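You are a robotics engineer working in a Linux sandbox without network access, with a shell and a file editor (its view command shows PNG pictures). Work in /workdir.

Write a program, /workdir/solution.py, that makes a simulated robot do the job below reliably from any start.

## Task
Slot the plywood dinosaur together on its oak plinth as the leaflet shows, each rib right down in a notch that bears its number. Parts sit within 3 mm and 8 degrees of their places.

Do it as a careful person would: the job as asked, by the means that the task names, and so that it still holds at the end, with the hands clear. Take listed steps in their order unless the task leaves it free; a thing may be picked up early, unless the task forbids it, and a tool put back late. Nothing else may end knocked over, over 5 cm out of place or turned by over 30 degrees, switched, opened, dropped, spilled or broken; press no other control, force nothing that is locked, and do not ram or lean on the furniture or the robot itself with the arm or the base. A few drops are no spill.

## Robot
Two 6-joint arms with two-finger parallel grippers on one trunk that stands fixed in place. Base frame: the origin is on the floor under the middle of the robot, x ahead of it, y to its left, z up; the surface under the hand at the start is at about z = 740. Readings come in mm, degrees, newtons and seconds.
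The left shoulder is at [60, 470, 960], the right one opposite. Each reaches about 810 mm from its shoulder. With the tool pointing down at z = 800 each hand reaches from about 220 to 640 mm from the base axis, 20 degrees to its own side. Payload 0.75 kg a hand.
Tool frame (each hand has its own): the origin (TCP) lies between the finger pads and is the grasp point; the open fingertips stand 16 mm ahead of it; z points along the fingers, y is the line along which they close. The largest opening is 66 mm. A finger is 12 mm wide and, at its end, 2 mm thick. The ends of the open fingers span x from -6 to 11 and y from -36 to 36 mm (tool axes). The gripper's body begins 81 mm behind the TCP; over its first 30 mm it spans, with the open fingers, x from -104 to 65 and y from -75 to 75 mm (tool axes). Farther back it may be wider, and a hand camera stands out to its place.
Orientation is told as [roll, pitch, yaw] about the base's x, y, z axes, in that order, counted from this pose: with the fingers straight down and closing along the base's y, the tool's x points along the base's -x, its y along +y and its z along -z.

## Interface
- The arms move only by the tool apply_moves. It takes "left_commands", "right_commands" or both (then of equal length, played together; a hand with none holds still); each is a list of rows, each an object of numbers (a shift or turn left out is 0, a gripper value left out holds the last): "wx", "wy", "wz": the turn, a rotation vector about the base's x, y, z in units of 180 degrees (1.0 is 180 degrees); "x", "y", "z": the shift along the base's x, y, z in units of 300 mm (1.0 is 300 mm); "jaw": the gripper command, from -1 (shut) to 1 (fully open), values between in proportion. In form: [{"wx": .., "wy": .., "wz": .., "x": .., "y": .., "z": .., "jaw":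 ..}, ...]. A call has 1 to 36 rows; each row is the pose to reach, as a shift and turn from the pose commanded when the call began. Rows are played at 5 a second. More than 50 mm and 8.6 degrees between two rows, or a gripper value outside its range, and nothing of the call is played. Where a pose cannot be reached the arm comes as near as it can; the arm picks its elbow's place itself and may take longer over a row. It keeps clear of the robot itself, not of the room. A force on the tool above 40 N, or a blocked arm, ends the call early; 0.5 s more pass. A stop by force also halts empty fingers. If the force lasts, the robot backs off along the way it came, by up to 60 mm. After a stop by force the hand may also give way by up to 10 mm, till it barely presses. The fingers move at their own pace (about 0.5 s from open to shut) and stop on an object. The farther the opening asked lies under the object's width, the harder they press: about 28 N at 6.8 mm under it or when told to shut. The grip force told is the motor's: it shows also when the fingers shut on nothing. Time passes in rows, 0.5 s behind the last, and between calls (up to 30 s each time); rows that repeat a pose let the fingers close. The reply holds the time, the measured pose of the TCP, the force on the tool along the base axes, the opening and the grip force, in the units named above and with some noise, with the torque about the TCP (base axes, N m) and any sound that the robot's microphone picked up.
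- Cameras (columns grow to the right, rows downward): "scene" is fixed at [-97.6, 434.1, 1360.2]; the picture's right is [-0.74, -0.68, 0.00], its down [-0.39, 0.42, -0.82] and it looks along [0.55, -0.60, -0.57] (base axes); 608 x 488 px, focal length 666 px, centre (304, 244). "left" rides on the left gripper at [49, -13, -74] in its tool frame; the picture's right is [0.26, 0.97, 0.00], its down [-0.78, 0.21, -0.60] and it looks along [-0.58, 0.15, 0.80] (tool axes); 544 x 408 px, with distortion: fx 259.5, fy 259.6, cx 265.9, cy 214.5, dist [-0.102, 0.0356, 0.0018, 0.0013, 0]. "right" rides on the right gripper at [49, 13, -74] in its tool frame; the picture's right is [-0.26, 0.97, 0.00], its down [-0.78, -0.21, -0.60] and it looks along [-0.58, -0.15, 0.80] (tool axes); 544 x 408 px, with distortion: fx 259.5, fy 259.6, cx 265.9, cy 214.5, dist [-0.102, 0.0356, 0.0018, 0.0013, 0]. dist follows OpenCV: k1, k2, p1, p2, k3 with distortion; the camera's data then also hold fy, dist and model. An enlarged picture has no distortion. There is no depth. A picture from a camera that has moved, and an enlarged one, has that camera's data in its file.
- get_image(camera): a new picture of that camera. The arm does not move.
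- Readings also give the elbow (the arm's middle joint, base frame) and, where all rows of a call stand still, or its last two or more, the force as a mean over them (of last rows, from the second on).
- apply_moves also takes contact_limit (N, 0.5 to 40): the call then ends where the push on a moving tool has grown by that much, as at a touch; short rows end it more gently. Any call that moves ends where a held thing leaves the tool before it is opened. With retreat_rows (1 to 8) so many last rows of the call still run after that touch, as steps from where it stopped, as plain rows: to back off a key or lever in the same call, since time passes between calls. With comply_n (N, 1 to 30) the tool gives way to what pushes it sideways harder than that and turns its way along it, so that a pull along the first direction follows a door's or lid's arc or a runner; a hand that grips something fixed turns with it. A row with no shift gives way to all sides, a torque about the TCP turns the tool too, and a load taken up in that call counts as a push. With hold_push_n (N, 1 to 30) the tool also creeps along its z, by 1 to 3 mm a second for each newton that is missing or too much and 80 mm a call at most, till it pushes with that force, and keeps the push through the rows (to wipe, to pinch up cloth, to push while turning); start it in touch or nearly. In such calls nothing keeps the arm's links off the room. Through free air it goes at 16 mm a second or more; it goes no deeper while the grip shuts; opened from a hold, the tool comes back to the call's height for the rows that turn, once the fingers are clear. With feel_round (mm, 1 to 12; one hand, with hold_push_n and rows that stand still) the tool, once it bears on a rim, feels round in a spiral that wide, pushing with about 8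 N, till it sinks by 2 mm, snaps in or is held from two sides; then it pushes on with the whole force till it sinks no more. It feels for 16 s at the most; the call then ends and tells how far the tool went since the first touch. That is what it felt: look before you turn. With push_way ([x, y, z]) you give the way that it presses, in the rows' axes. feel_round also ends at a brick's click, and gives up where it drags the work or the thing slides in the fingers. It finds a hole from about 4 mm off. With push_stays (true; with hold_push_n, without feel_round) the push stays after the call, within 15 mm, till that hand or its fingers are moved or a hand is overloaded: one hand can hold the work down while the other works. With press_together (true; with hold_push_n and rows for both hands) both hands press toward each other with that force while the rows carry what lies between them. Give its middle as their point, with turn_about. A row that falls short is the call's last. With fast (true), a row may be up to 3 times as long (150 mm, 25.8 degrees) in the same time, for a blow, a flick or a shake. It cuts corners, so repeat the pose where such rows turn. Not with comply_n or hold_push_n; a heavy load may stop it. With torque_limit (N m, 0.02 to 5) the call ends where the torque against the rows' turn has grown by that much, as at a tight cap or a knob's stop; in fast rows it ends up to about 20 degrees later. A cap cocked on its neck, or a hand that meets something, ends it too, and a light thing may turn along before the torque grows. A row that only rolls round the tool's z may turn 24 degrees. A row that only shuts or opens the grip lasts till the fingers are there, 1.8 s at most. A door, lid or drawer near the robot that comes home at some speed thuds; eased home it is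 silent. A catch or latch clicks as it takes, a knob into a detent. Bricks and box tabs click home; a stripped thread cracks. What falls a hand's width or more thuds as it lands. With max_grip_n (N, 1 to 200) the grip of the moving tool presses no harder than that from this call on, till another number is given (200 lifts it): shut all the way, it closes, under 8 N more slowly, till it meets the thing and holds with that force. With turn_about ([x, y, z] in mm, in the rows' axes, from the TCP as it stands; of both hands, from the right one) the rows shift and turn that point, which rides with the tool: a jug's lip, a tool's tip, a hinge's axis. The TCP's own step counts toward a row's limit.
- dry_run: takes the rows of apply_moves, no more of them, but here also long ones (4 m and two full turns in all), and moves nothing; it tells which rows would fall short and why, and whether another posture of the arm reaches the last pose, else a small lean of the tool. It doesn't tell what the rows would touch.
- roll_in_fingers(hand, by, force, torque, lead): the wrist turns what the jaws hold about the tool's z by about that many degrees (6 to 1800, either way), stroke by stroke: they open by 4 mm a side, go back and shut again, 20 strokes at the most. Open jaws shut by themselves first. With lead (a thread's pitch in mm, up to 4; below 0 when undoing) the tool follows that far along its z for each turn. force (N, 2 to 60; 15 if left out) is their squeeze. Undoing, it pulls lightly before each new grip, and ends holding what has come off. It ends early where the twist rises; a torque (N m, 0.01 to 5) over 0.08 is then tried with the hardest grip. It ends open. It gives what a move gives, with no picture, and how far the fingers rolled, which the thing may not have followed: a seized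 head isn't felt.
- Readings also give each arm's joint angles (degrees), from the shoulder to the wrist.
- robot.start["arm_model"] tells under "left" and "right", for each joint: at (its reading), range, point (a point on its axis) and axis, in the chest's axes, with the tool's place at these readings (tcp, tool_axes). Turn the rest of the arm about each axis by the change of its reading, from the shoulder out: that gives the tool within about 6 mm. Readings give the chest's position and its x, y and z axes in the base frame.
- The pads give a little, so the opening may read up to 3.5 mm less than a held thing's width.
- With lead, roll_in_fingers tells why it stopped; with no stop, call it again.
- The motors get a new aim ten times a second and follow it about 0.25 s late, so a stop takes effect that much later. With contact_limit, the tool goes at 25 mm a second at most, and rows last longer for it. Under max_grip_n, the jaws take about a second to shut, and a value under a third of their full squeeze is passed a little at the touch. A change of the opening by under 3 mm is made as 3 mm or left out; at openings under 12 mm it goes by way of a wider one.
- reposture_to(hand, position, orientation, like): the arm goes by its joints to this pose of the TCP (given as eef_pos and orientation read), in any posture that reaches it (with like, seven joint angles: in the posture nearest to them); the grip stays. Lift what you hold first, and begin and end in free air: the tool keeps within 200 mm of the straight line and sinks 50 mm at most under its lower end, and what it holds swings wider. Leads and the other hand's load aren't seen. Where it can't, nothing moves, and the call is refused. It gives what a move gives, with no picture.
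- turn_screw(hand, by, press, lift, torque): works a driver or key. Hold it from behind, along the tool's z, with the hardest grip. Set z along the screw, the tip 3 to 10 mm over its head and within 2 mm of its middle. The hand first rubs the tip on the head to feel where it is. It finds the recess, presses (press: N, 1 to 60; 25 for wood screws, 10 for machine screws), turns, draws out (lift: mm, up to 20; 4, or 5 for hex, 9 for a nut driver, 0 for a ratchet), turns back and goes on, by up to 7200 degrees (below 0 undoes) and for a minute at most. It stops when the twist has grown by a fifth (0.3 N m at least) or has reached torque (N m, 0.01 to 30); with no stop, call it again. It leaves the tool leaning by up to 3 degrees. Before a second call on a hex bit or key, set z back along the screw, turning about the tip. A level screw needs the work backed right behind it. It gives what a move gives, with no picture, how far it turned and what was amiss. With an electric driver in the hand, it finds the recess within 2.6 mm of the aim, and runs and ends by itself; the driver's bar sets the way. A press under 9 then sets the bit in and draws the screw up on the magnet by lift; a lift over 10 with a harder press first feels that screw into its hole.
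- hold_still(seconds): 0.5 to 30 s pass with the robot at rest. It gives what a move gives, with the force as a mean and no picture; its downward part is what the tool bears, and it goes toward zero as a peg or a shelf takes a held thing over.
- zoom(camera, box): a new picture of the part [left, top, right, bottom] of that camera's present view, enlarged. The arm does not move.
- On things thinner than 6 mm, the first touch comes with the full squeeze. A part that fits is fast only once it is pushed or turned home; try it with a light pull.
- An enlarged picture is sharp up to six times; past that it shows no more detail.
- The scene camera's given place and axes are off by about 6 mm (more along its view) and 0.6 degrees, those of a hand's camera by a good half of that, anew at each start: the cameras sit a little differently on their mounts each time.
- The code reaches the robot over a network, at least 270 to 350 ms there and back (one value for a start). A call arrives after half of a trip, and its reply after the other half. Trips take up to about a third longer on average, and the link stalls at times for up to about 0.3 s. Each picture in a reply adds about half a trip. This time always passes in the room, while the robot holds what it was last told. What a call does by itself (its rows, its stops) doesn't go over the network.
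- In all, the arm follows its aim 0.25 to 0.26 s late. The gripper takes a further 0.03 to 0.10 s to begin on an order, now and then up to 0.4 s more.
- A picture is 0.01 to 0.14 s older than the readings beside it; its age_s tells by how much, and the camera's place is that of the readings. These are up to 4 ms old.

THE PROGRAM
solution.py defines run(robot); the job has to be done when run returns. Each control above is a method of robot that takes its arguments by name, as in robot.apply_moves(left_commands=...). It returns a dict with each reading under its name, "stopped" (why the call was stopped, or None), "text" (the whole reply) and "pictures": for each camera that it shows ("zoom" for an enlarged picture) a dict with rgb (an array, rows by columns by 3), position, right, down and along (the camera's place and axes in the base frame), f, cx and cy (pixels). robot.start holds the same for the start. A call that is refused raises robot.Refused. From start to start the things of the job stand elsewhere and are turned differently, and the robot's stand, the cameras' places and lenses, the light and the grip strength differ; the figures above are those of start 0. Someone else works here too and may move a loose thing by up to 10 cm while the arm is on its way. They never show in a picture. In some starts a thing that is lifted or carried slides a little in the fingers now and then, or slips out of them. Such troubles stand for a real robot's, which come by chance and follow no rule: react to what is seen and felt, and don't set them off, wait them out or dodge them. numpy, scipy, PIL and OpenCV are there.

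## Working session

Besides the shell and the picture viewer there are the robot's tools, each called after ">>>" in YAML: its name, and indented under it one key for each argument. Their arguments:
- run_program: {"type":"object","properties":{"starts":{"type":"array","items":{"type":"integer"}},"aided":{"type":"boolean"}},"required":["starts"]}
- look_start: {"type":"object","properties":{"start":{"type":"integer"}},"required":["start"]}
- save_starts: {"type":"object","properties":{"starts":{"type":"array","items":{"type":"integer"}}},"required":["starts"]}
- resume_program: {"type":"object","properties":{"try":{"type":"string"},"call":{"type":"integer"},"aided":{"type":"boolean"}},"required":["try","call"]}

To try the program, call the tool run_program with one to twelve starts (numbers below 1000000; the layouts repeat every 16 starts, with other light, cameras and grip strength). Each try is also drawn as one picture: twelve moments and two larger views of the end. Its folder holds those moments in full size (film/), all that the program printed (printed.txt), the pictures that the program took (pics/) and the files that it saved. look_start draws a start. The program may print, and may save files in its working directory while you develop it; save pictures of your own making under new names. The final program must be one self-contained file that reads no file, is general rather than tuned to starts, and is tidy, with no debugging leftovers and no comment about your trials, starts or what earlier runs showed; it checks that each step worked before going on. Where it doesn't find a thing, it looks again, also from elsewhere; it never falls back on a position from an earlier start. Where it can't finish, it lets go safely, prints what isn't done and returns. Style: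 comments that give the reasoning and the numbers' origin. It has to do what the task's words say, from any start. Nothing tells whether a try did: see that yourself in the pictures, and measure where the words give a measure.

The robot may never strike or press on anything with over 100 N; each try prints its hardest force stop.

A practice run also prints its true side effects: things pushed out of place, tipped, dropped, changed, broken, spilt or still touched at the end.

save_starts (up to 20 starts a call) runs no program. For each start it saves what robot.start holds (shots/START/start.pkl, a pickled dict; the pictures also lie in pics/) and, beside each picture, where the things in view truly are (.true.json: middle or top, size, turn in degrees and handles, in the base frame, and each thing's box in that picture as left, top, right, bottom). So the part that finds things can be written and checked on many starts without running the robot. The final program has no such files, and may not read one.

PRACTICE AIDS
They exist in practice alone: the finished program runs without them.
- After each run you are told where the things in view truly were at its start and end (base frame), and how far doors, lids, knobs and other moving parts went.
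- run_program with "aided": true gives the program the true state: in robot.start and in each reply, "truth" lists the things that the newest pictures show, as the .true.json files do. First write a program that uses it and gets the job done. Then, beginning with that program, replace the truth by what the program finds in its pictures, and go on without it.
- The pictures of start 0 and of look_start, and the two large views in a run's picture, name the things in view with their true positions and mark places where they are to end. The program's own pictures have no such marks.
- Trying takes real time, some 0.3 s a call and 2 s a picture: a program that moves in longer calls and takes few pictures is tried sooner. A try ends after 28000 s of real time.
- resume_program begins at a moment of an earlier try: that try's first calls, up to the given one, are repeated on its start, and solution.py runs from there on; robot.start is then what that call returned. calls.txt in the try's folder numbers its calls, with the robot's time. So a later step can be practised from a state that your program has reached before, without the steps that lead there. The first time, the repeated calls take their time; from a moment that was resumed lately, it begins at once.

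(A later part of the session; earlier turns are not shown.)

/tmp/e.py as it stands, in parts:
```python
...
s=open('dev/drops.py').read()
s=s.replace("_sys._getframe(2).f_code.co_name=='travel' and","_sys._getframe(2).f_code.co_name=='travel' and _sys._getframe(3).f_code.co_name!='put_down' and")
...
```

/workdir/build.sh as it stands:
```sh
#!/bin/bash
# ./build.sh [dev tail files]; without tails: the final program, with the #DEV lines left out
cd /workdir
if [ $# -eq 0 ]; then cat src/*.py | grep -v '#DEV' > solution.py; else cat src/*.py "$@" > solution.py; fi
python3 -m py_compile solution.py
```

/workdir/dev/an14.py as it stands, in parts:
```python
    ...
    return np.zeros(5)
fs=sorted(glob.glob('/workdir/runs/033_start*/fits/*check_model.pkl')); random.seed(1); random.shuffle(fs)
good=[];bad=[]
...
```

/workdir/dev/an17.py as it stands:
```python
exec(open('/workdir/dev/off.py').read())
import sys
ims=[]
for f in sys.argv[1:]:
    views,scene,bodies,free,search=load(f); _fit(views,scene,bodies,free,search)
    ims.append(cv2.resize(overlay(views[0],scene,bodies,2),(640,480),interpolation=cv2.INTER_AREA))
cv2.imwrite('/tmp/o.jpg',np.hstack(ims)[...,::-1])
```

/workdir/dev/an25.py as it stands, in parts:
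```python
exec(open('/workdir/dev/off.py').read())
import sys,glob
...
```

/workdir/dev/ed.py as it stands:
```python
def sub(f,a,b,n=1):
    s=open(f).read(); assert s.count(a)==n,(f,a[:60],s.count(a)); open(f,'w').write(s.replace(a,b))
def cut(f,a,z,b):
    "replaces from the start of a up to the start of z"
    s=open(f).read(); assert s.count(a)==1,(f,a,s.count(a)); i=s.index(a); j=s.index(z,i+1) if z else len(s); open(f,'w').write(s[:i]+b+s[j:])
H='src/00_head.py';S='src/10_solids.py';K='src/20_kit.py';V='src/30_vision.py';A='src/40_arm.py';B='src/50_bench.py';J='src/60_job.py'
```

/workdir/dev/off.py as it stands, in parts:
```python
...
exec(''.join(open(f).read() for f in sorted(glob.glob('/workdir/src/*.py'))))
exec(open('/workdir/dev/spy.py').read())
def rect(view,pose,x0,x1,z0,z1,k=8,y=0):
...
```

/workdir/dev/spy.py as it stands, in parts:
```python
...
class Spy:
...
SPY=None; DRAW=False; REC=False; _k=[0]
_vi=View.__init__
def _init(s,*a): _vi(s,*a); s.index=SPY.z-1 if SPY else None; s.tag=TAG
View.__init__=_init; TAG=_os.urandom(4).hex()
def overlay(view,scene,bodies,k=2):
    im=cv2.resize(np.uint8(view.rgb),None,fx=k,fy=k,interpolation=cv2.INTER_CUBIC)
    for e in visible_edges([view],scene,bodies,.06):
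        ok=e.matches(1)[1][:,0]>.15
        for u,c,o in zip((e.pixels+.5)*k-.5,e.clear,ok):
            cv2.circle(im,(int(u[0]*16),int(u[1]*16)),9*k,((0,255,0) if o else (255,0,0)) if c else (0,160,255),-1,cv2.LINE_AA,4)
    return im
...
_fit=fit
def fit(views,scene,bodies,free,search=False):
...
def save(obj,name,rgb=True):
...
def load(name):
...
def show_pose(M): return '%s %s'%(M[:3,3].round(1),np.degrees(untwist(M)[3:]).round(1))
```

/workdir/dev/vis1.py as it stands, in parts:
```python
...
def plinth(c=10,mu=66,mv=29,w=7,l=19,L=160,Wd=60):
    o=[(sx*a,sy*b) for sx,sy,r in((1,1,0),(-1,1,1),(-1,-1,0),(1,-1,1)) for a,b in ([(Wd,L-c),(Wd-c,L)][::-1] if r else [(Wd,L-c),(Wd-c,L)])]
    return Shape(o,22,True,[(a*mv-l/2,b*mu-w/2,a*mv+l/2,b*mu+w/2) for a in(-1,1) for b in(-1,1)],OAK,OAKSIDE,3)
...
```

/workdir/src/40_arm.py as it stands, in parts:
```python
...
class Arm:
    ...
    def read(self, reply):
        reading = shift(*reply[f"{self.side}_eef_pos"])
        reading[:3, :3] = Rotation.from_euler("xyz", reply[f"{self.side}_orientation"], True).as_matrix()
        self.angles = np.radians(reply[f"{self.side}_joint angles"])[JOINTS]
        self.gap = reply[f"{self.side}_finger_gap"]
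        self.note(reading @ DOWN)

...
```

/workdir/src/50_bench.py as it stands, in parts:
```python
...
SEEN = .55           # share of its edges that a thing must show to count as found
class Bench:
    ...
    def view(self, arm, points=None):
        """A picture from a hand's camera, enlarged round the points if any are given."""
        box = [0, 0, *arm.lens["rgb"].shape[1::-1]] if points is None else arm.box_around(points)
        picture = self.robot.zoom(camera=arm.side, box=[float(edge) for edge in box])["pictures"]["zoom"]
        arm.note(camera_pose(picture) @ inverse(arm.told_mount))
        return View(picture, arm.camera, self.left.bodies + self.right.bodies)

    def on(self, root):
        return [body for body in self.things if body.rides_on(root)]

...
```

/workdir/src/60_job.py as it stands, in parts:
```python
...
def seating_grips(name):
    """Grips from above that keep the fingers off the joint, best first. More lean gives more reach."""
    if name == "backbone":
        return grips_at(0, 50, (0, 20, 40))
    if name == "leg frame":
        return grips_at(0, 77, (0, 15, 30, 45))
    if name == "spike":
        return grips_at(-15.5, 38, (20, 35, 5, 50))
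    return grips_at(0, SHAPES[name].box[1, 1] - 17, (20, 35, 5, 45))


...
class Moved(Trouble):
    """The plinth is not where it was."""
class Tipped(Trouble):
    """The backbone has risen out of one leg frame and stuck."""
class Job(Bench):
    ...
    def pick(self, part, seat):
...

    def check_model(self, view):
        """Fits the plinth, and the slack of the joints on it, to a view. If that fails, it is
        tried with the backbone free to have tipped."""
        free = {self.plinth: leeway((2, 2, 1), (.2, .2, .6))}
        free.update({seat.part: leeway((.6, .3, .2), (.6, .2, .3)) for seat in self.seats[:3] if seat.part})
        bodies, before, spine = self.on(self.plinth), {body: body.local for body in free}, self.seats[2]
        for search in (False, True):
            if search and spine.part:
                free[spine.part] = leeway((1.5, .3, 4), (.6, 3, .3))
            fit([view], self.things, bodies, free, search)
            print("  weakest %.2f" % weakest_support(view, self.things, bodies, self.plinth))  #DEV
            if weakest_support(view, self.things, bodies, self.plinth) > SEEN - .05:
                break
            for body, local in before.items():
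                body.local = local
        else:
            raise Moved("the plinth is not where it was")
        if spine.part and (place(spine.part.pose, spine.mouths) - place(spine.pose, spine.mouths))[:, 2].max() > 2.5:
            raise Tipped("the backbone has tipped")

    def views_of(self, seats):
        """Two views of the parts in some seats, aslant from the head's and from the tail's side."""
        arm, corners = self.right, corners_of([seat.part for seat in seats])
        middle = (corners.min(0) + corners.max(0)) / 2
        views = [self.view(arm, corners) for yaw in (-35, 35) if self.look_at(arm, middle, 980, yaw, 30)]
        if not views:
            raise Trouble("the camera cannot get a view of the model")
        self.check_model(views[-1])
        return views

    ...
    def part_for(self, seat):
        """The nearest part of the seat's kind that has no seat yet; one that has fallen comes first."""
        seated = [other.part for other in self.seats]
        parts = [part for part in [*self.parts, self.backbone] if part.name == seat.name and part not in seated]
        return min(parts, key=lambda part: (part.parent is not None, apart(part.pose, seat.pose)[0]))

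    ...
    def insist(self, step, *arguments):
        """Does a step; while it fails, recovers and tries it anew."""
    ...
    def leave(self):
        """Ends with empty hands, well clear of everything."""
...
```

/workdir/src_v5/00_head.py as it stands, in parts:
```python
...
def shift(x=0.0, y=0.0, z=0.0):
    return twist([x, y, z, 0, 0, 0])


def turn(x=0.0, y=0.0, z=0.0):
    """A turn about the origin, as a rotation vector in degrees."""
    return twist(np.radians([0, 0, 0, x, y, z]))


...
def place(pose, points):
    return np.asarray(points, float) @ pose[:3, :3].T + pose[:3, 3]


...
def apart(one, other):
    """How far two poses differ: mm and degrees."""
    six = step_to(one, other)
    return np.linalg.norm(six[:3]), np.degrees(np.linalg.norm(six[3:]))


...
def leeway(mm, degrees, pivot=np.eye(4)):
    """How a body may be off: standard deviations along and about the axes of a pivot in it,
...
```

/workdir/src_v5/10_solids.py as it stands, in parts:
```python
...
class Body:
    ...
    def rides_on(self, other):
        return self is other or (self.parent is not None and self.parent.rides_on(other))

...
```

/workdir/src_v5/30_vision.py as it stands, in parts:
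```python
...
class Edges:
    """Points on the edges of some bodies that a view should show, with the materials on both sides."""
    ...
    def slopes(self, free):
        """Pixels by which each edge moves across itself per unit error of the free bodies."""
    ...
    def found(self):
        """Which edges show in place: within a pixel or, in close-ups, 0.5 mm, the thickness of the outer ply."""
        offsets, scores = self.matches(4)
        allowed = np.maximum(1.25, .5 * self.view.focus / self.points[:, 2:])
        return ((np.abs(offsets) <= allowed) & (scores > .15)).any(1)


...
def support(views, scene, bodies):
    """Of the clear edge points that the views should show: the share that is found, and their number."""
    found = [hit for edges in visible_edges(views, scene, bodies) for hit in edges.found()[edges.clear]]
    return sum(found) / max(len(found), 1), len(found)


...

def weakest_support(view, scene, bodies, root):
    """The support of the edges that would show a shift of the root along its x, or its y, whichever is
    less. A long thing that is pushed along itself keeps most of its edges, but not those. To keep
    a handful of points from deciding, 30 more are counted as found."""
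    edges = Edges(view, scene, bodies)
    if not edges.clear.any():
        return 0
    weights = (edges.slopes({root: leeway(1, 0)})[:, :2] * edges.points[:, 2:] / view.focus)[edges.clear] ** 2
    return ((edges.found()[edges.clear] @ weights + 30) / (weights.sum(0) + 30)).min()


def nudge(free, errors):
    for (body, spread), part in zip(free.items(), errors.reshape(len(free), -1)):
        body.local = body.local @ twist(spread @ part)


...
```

View /tmp/o.jpg

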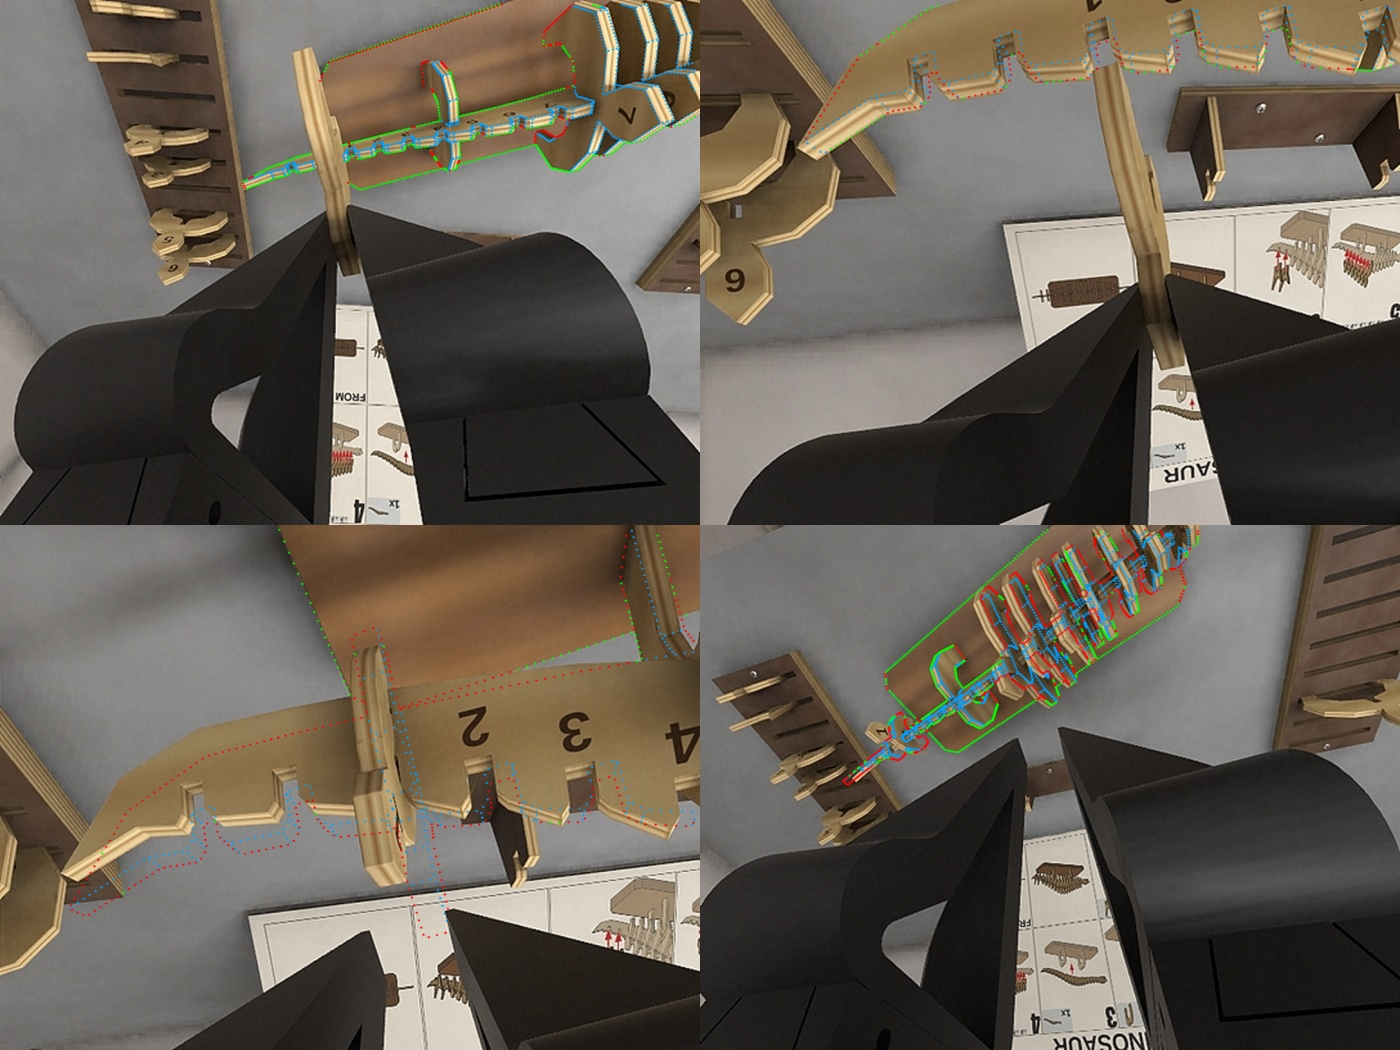

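```bash
cd /workdir; ls runs/049_start120/pics/*.png | xargs -n1 basename | tr '\n' ' '; echo; awk '$1>565' runs/049_start120/calls.txt | grep zoom | awk '{print $1}' | tr '\n' ' '; ls runs/049_start120; ls runs/038_start120/pics | head -5
```

```text
620_zoom.png 623_zoom.png 625_zoom.png 628_zoom.png 639_zoom.png 641_zoom.png 645_zoom.png 647_zoom.png 649_zoom.png 652_zoom.png 654_zoom.png 656_zoom.png 659_zoom.png 674_zoom.png 675_zoom.png 677_zoom.png 679_zoom.png 680_zoom.png 683_zoom.png 697_zoom.png 701_zoom.png 703_zoom.png 705_zoom.png 707_zoom.png 709_zoom.png 713_zoom.png 716_zoom.png 718_zoom.png 720_zoom.png 722_zoom.png 724_zoom.png 727_zoom.png 740_zoom.png 741_zoom.png 747_zoom.png 761_zoom.png 771_zoom.png 773_zoom.png 774_zoom.png 776_zoom.png 790_zoom.png 792_zoom.png 805_zoom.png 807_zoom.png 808_zoom.png 810_zoom.png 824_zoom.png 
567 569 572 583 585 589 591 593 595 597 599 602 617 618 620 622 623 625 639 643 645 647 649 651 655 657 659 661 663 665 668 681 682 687 701 711 713 714 716 729 731 744 746 747 749 763 calls.txt
film
film.png
fits
pics
printed.txt
solution.py
000_left.json
000_left.png
000_right.json
000_right.png
000_scene.json
```

```bash
cd /workdir; python3 - <<'E'
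exec(open('/workdir/dev/ed.py').read())
sub('dev/spy.py',"s.index=SPY.z-1 if SPY else None","s.index=SPY.z-1+('zoom' in SPY.start['pictures']) if SPY else None")
E
cat > dev/an26.py <<'E'
exec(open('/workdir/dev/off.py').read().replace("exec(open('/workdir/dev/spy.py').read())","exec(open('/workdir/dev/spy.py').read().replace('[o.index]','[o.index+1]'))"))
import sys,glob
ims=[]
for k in (3,4,8,10,19,23):
    f=glob.glob('runs/049_start120/fits/%03d_[cft]*.pkl'%k)[0]
    views,scene,bodies,free,search=load(f); pl=[b for b in scene if b.name=='plinth'][0]
    legs=[b for b in scene if b.name=='leg frame']; on=[b for b in scene if b.rides_on(pl)]
    pl.local=shift(431.2,-287.1,760.7)@turn(z=-71.8)
    _fit(views,scene,[pl]+legs,{pl:leeway((6,6,.5),(.1,.1,1))},True)
    print(k,show_pose(pl.local),support(views,scene,[pl]+legs),support(views,scene,on))
    ims.append(cv2.resize(overlay(views[0],scene,on,2),(600,450),interpolation=cv2.INTER_AREA))
cv2.imwrite('/tmp/o.jpg',np.vstack([np.hstack(ims[i:i+2]) for i in range(0,len(ims),2)])[...,::-1])
E
python3 dev/an26.py
```

```text
3 [ 431.8 -290.2  761.1] [  0.   -0.  -71.6] (np.float64(0.7533632286995515), 223) (np.float64(0.4681753889674682), 707)
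4 [ 431.  -286.4  760.7] [ -0.   -0.  -71.6] (np.float64(0.5757575757575758), 66) (np.float64(0.5), 266)
8 [ 430.7 -286.8  761.1] [ -0.   -0.  -71.7] (np.float64(0.8771676300578035), 692) (np.float64(0.8256765261170548), 1589)
10 [ 431.2 -287.   760.8] [ -0.   -0.  -71.7] (np.float64(0.5578947368421052), 95) (np.float64(0.47297297297297297), 222)
19 [ 435.5 -293.7  760.8] [ -0.   -0.  -72.7] (np.float64(0.8775510204081632), 147) (np.float64(0.35753176043557167), 551)
23 [ 434.6 -291.4  760.7] [ -0.    0.  -72.4] (np.float64(0.6329113924050633), 79) (np.float64(0.2230769230769231), 260)
```

View /tmp/o.jpg

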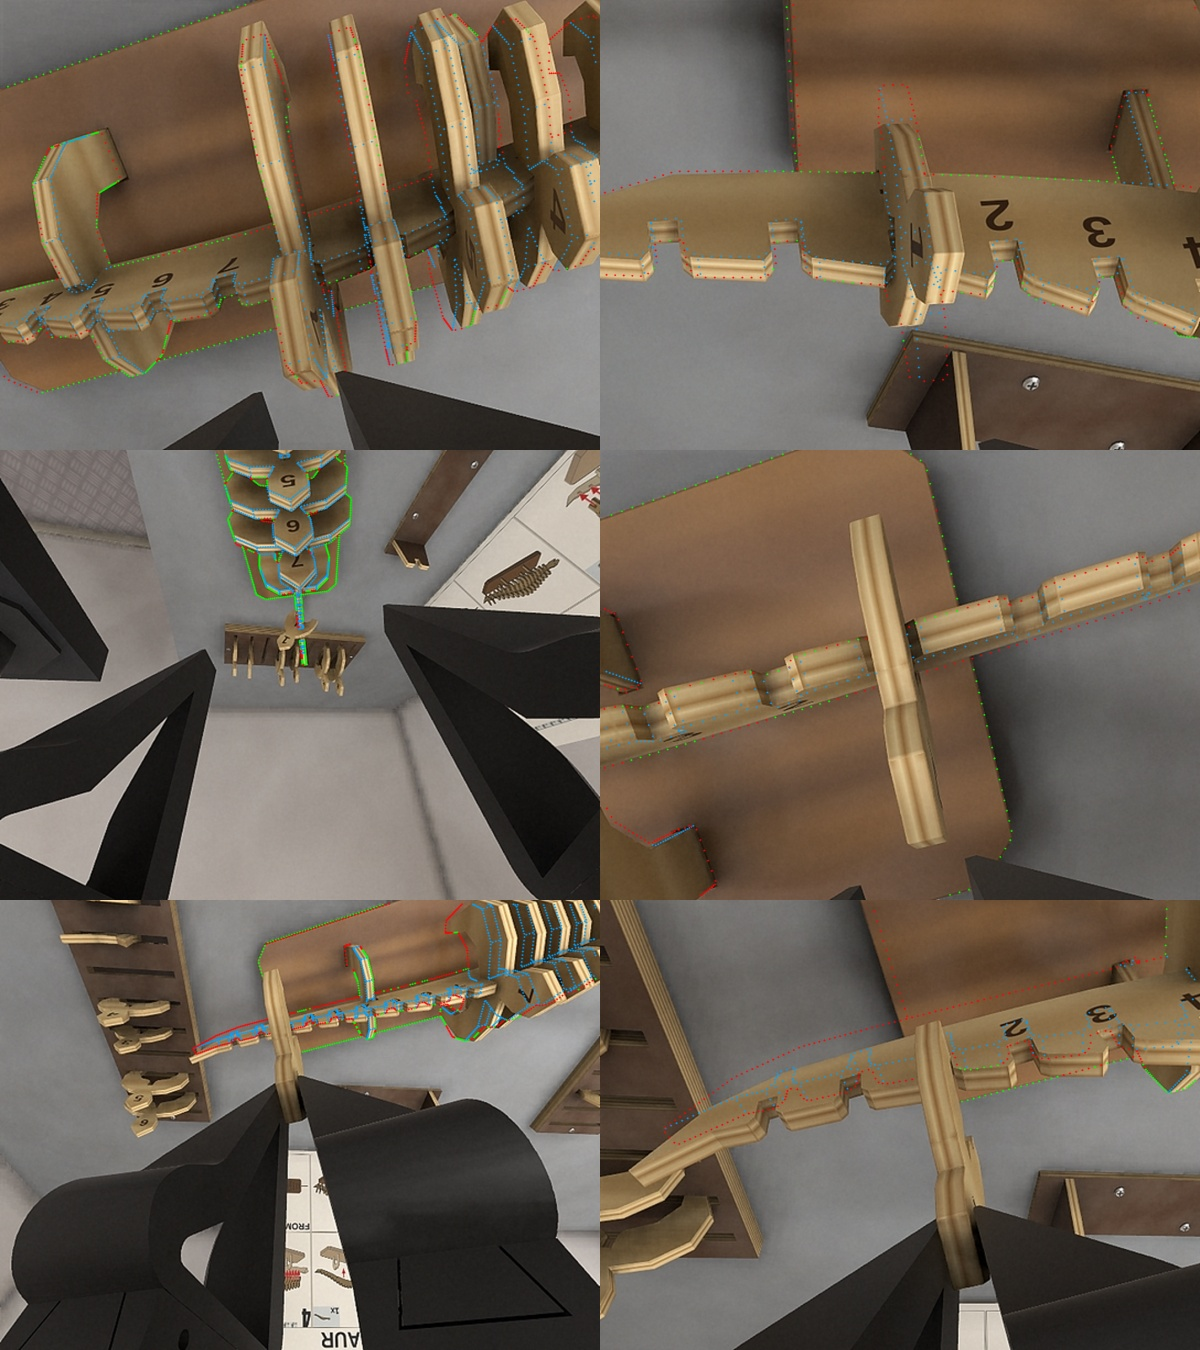

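```bash
cd /workdir; cat > dev/an27.py <<'E'
import sys,glob
off='+1' if '049' in sys.argv[1] else ''
exec(open('/workdir/dev/off.py').read().replace("exec(open('/workdir/dev/spy.py').read())","exec(open('/workdir/dev/spy.py').read().replace('[o.index]','[o.index%s]'))"%off))
def weak3(view,scene,bodies,root):
    e=Edges(view,scene,bodies)
    if not e.clear.any(): return np.zeros(3)
    w=(e.slopes({root:leeway(1,0)})[:,:3]*e.points[:,2:]/view.focus)[e.clear]**2
    return (e.found()[e.clear]@w+30)/(w.sum(0)+30)
for d in sys.argv[1:]:
    out=[];lo=[]
    for f in sorted(glob.glob(d+'/fits/*check_model.pkl')):
        views,scene,bodies,free,search=load(f); _fit(views,scene,bodies,free,search); root=list(free)[0]
        w=weak3(views[0],scene,bodies,root); s=support(views,scene,bodies); lo.append(w.min())
        if w.min()<.7 or s[0]<.66: out.append('%s%s:%s/%.2f/%d'%(f.split('/')[-1][:3],'S'*search,'-'.join('%.0f'%(100*x) for x in w),*s))
    print(d[5:],len(lo),*out,flush=True)
E
(python3 dev/an27.py runs/038_start11* runs/035_start10[0-5] > /tmp/a.txt 2>&1 & (python3 dev/an27.py runs/049_start120; python3 dev/an27.py runs/038_start12*) > /tmp/b.txt 2>&1; wait); cat /tmp/a.txt /tmp/b.txt
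```

```text
038_start112 64 079:48-98-99/0.80/189 082:63-99-100/0.87/195 086:50-99-100/0.82/197 087:68-94-99/0.87/357
038_start113 0
038_start114 60 066:73-66-94/0.71/355
038_start115 59 079:58-96-99/0.89/294
038_start117 62 078:61-97-100/0.88/147 079:61-95-98/0.90/388
038_start118 61 070:71-69-94/0.72/338 078:57-99-100/0.84/229 086:48-99-99/0.80/193 096:52-98-100/0.84/185 097:55-90-95/0.81/368 150:69-83-87/0.73/616 233:57-94-92/0.64/302
035_start100 57 084:67-99-100/0.90/171 085:57-93-96/0.84/329
035_start101 59 083:52-98-99/0.82/188
035_start102 7
035_start103 59 086:58-99-100/0.84/197 090:65-99-99/0.89/219 094:59-99-100/0.84/197 095:65-94-99/0.87/407
035_start104 57 076:65-61-88/0.65/327 216:69-83-86/0.75/651
035_start105 4
049_start120 16 001:33-42-43/0.19/266 002S:56-78-80/0.58/267 004:53-86-89/0.62/263 019:54-73-80/0.64/535 023:51-52-67/0.39/240 024:40-21-46/0.17/308 025S:55-77-89/0.65/321 028:48-84-85/0.57/270 029S:48-83-84/0.56/269 031:55-85-84/0.61/273
038_start120 42 101:61-72-93/0.68/326 168:49-37-29/0.25/313 170:37-38-42/0.19/258 172:45-46-50/0.29/255 174:46-74-77/0.50/256 176:47-81-84/0.55/258 178:48-81-84/0.56/257 180:53-85-88/0.62/260 183:55-86-87/0.62/261
038_start121 59 113:70-86-89/0.75/359 187:69-92-95/0.76/471 196:65-93-96/0.72/529 207:66-77-83/0.69/561
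038_start124 59 065:72-67-93/0.70/352 073:69-99-100/0.91/141 082:58-94-96/0.85/266 212:68-80-86/0.73/540
038_start125 59 087:53-97-100/0.85/149 088:66-90-99/0.84/349 217:69-82-87/0.74/626
038_start126 59 068:76-64-94/0.71/321 208:65-85-87/0.73/594
038_start127 26 066:72-56-92/0.65/426 079:58-95-97/0.86/265
```

```bash
cd /workdir; python3 dev/an17.py runs/038_start112/fits/079_check_model.pkl runs/038_start118/fits/086_check_model.pkl; python3 - <<'E'
import cv2
im=cv2.imread('/tmp/o.jpg'); print(im.shape)
E
grep -A1 -E 'fit(79|86)@' runs/038_start112/log.txt runs/038_start118/log.txt | cut -c1-160; sed -i 's/(640,480)/(900,675)/' dev/an17.py; python3 dev/an17.py runs/038_start112/fits/079_check_model.pkl runs/038_start118/fits/086_check_model.pkl
```

```text
(480, 1280, 3)
runs/038_start112/log.txt:  fit79@128 check_model | plinth d=[ 0.1  0.  -0.2] [ 0.  0. -0.] sup 0.80/189
runs/038_start112/log.txt-  weakest 0.48
--
runs/038_start112/log.txt:  fit86@138 check_model | plinth d=[ 0.1 -0.1 -0.2] [0. 0. 0.] sup 0.82/197
runs/038_start112/log.txt-  weakest 0.50
--
runs/038_start118/log.txt:  fit79@132 inspect S | backbone d=[-0.3  0.5 -0.5] [0.  0.  0.1] sup 0.72/392
runs/038_start118/log.txt-  fit80@132 inspect | backbone d=[ 0.3 -0.3  0.4] [ 0.1 -0.  -0.1] |  d=[-0.2 -0.6 -0.6] [ 0. -0.  0.] sup 0.78/467 0.74/176
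--
runs/038_start118/log.txt:  fit86@135 check_model | plinth d=[ 0.1  0.  -0.3] [ 0.  0. -0.] sup 0.80/193
runs/038_start118/log.txt-  weakest 0.48
```

View /tmp/o.jpg

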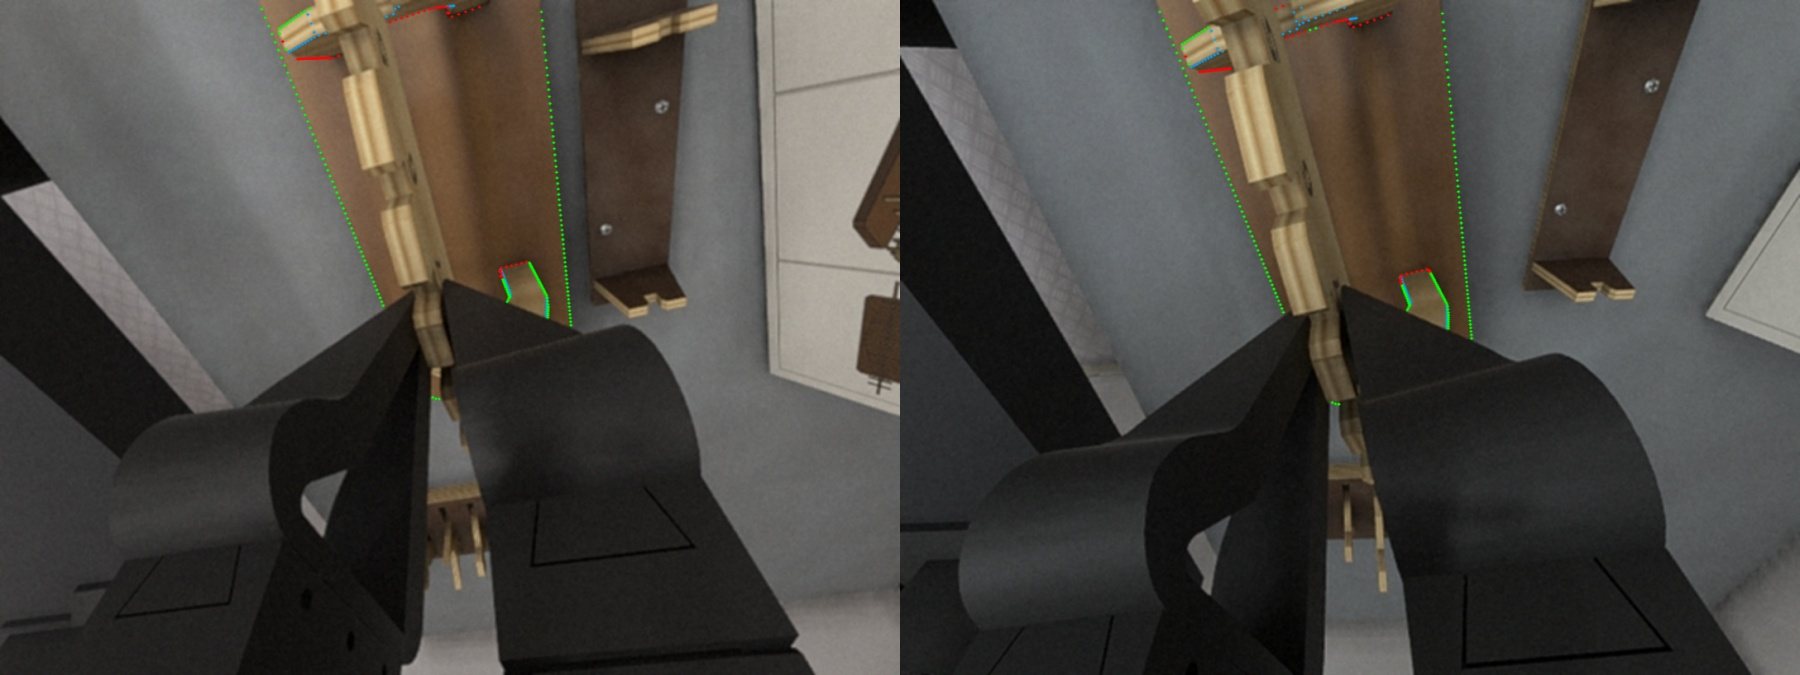

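```bash
cd /workdir; cat > /tmp/e.py <<'E'
exec(open('/workdir/dev/ed.py').read())
cut(V,'def weakest_support(','def nudge','''def agreement(view, scene, bodies, root):
    """The mean of the support of all edges, and of those that would show a shift of the root along its
    weakest axis: a long thing that is pushed along itself keeps most of its edges, but not those.
    To keep a handful of points from deciding, 30 more of them are counted as found."""
    edges = Edges(view, scene, bodies)
    if not edges.clear.any():
        return 0
    weights = (edges.slopes({root: leeway(1, 0)})[:, :3] * edges.points[:, 2:] / view.focus)[edges.clear] ** 2
    found = edges.found()[edges.clear]
    return (found.mean() + ((found @ weights + 30) / (weights.sum(0) + 30)).min()) / 2


''')
cut(J,'    def check_model(self, view):','    def views_of','''    def check_model(self, view):
        """Fits the plinth, and the slack of the joints on it, to a view. If that leaves doubt, a wider
        search, with the backbone free to have tipped, gets the chance to do clearly better."""
        bodies, spine = self.on(self.plinth), self.seats[2]
        near = {self.plinth: leeway((2, 2, 1), (.2, .2, .6))}
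        near.update({seat.part: leeway((.6, .3, .2), (.6, .2, .3)) for seat in self.seats[:3] if seat.part})
        wide = {**near, self.plinth: leeway((4, 4, 1), (.2, .2, 1))}
        if spine.part:
            wide[spine.part] = leeway((1.5, .3, 4), (.6, 3, .3))
        best, before = None, [body.local for body in near]
        needed = SEEN - .03
        for free in (near, wide):
            fit([view], self.things, bodies, free, search=free is wide)
            merit = agreement(view, self.things, bodies, self.plinth)
            print("  agreement %.2f" % merit)  #DEV
            if merit > needed:
                best, needed = [body.local for body in near], merit + .05
            for body, local in zip(near, before):
                body.local = local
            if merit > .7:
                break
        if best is None:
            raise Moved("the plinth is not where it was")
        for body, local in zip(near, best):
            body.local = local
        if spine.part and (place(spine.part.pose, spine.mouths) - place(spine.pose, spine.mouths))[:, 2].max() > 2.5:
            raise Tipped("the backbone has tipped")

''')
E
python3 /tmp/e.py; cat > dev/an27.py <<'E'
import sys,glob
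off='+1' if '049' in sys.argv[1] else ''
exec(open('/workdir/dev/off.py').read().replace("exec(open('/workdir/dev/spy.py').read())","exec(open('/workdir/dev/spy.py').read().replace('[o.index]','[o.index%s]'))"%off))
for d in sys.argv[1:]:
    out=[]
    for f in sorted(glob.glob(d+'/fits/*check_model.pkl')):
        views,scene,bodies,free,search=load(f)
        if search: continue
        root=list(free)[0]; before={b:b.local for b in free}; _fit(views,scene,bodies,free); m=agreement(views[0],scene,bodies,root)
        if m>.7: continue
        first={b:b.pose for b in free}
        for b,l in before.items(): b.local=l
        free[root]=leeway((4,4,1),(.2,.2,1)); sp=[b for b in free if b.name=='backbone']
        for b in sp: free[b]=leeway((1.5,.3,4),(.6,3,.3))
        _fit(views,scene,bodies,free,True); m2=agreement(views[0],scene,bodies,root); w=(sp or [root])[0]
        out.append('%s:%.0f>%.0f(%.1f,%.1f)%s'%(f.split('/')[-1][:3],m*100,m2*100,*apart(first[w],w.pose),'*'*int(m2>m+.05)))
    print(d[5:],*out,flush=True)
E
(python3 dev/an27.py runs/038_start11* runs/035_start10[0-5] > /tmp/a.txt 2>&1 & (python3 dev/an27.py runs/049_start120; python3 dev/an27.py runs/038_start12*) > /tmp/b.txt 2>&1; wait); cat /tmp/a.txt /tmp/b.txt
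```

```text
038_start112 079:64>64(0.0,0.0) 086:66>66(0.0,0.0)
038_start113
038_start114 066:68>68(0.0,0.0)
038_start115
038_start117
038_start118 086:64>63(0.0,0.0) 096:68>68(0.0,0.0) 097:68>71(1.0,0.8) 233:61>61(0.1,0.1)
035_start100
035_start101 083:67>67(0.0,0.0)
035_start102
035_start103
035_start104 076:63>63(0.0,0.0)
035_start105
049_start120 001:26>58(3.1,3.6)* 004:58>56(1.3,0.4) 019:59>83(4.9,5.3)* 023:45>87(5.9,4.4)* 024:19>60(2.6,1.9)* 028:53>52(1.2,0.7) 031:58>56(1.9,1.3)
038_start120 101:65>70(0.1,0.1)* 168:27>65(3.3,4.0)* 170:28>57(3.7,3.6)* 172:37>55(4.1,3.6)* 174:48>56(3.4,3.0)* 176:51>56(3.8,2.4)* 178:52>58(3.6,2.2)* 180:57>60(3.8,1.9) 183:59>60(0.6,0.4)
038_start121 095:69>69(1.5,0.5) 196:68>71(0.1,0.1) 207:68>69(0.1,0.1)
038_start124 065:69>69(0.0,0.0)
038_start125 087:69>69(0.0,0.0)
038_start126 068:67>67(0.0,0.0) 208:69>70(0.5,0.3)
038_start127 066:60>60(0.0,0.0) 103:70>74(0.7,0.2)
```

```bash
cd /workdir; cat > dev/t19.py <<'E'
def run(robot):
    global SPY,REC
    SPY=robot=Spy(robot); t=_tm.time(); REC=True; out=_sys.stdout; _sys.stdout=open('log.txt','w',buffering=1)
    b=load('/workdir/runs/038_start120/s10.pkl'); L,R=b.left,b.right; b.screens=[]; SPY.n=565
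    for a in (L,R): a.read(robot.start); a.shut=False; a.aim=a.reading; a.dragged=np.zeros(6); a.sag=np.zeros(6)
    seat=b.seats[10]; part=b.part_for(seat); seat.part=part; part.parent,part.local=seat.parent,seat.local
    try:
        b.insist(b.fill,seat); print('=== ok at',robot.n)
        for k,d in ((11,shift(70,10)@turn(z=10)),(12,shift(22,0)),(13,shift(-30,-60)@turn(z=-25))):
            print('=== moved',k,show_pose(b.plinth.pose)); b.plinth.local=b.plinth.local@d
            b.insist(b.fill,b.seats[k])
        print('=== put down'); b.pick(b.part_for(b.seats[14]),b.seats[14]); b.leave()
    except Exception: _tb.print_exc(file=_sys.stdout); save(b,'fail.pkl')
    _sys.stdout=out
E
./build.sh dev/spy.py dev/t19.py
```

```text
(no output)
```

>>> resume_program:
  try: "038_start120"
  call: 565

```text
start 120: the program ran to its end; ended at 1706 s after 199 calls; force stops 0; side effects: none; picture: runs/050_start120/film.png
truly, at the start (base frame, mm): oak plinth middle [429.0, -284.0, 751.0], turned -71.0 degrees; leg frame middle [635.0, 55.0, 796.0], turned 0.0 degrees; leg frame middle [635.0, -595.0, 796.0], turned 0.0 degrees; dinosaur backbone middle [615.0, -279.0, 785.0], turned -90.0 degrees; size one rib middle [425.0, 55.0, 778.0], turned 0.0 degrees; size two rib middle [395.0, -595.0, 783.0], turned 0.0 degrees; size three rib middle [515.0, 55.0, 787.0], turned 0.0 degrees; size four rib middle [485.0, -595.0, 792.0], turned 0.0 degrees; size five rib middle [485.0, 55.0, 796.0], turned 0.0 degrees; size six rib middle [605.0, -595.0, 801.0], turned 0.0 degrees; size seven rib middle [575.0, 55.0, 805.0], turned 0.0 degrees; size seven rib middle [545.0, -595.0, 805.0], turned 0.0 degrees; size six rib middle [605.0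, 55.0, 801.0], turned 0.0 degrees; size five rib middle [575.0, -595.0, 796.0], turned 0.0 degrees; size four rib middle [545.0, 55.0, 792.0], turned 0.0 degrees; size three rib middle [515.0, -595.0, 787.0], turned 0.0 degrees
truly, at the end (base frame, mm): oak plinth middle [429.0, -284.0, 751.0], turned -71.0 degrees; leg frame middle [408.0, -222.0, 800.0], turned -71.0 degrees; leg frame middle [450.0, -347.0, 800.0], turned 109.0 degrees; dinosaur backbone middle [432.0, -293.0, 843.0], turned -72.0 degrees; size one rib middle [384.0, -148.0, 840.0], turned -72.0 degrees; size two rib middle [467.0, -399.0, 844.0], turned 109.0 degrees; size three rib middle [398.0, -190.0, 849.0], turned -72.0 degrees; size four rib middle [453.0, -357.0, 856.0], turned 108.0 degrees; size five rib middle [412.0, -232.0, 862.0], turned -72.0 degrees; size six rib middle [605.0, -595.0, 801.0], turned 0.0 degrees; size seven rib middle [575.0, 55.0, 805.0], turned 0.0 degrees; size seven rib middle [426.0, -274.0, 869.0], turned 108.0 degrees; size six rib middle [419.0, -253.0, 867.0], turned -72.0 degrees; size five rib middle [385.0, -45.0, 790.0], turned 90.0 degrees; size four rib middle [405.0, -211.0, 856.0], turned -72.0 degrees; size three rib middle [460.0, -378.0, 849.0], turned 109.0 degrees
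```

```bash
cd /workdir; grep -E '===|Setback|sits|agreement 0.[0-6]|find|Error|lies|!! [^t]' runs/050_start120/log.txt | cut -c1-170
```

```text
  agreement 0.24
  agreement 0.57
Setback: the backbone has tipped.
  agreement 0.58
  agreement 0.57
Setback: the rib 1 is not in its seat.
  fit8@592 find_part S | rib 1 d=[-1.5 -1.4 -2.9] [-1.6  3.6 -1.4] sup 0.86/50 0.77/31 0.74/31
  fit9@592 find_part S | rib 1 d=[-1.6 -2.2 -3.8] [-1.7  3.7 -0.2] sup 0.95/44 0.76/29 0.95/37
  fit10@598 find_part S | rib 1 d=[-0.2 -0.4 -0.8] [-2.2  1.9 -0.1] sup 0.94/88 0.96/74 0.93/71
  lies [ 483.2 -421.7  818.2] [  50.     5.  -156.3] [ 470.5 -424.9  836.7]
  sits 0.5 mm 0.8 deg
=== ok at 639
=== moved 11 [ 430.  -287.4  761.2] [ -0.2  -0.1 -71.6]
  agreement 0.08
  agreement 0.10
Setback: the plinth is not where it was.
  fit24@656 find S | plinth d=[ 4.9  2.9 -0.6] [-0.1 -0.  -0.3] sup 0.80/1145
  sits 0.2 mm 0.4 deg
=== moved 12 [ 430.9 -287.3  760.9] [ -0.1  -0.1 -71.5]
  agreement 0.24
  agreement 0.28
Setback: the plinth is not where it was.
  fit35@692 find S | plinth d=[ 6.6 -0.9 -0.2] [-0.1 -0.  -0.2] sup 0.80/1132
  sits 0.2 mm 0.4 deg
=== moved 13 [ 430.9 -287.3  760.3] [ -0.1   0.1 -71.7]
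  agreement 0.06
  agreement 0.06
Setback: the plinth is not where it was.
  fit46@726 find S | plinth d=[4.1 0.  0.5] [ 0.1 -0.  -0.2] sup 0.80/1206
  sits 0.6 mm 0.4 deg
=== put down
```

View /workdir/runs/050_start120/film/11_1706s.png

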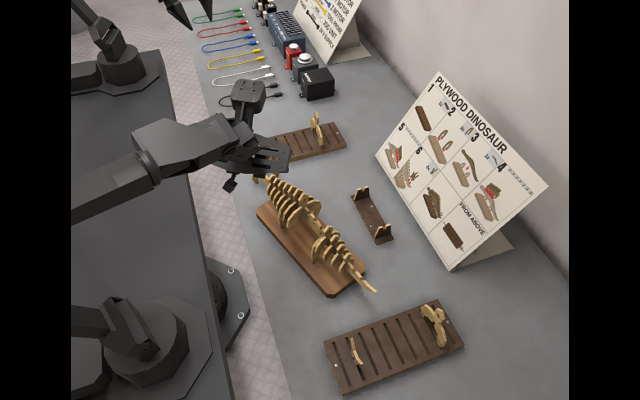

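```bash
cd /workdir; ./build.sh dev/spy.py dev/drops.py
```

```text
(no output)
```

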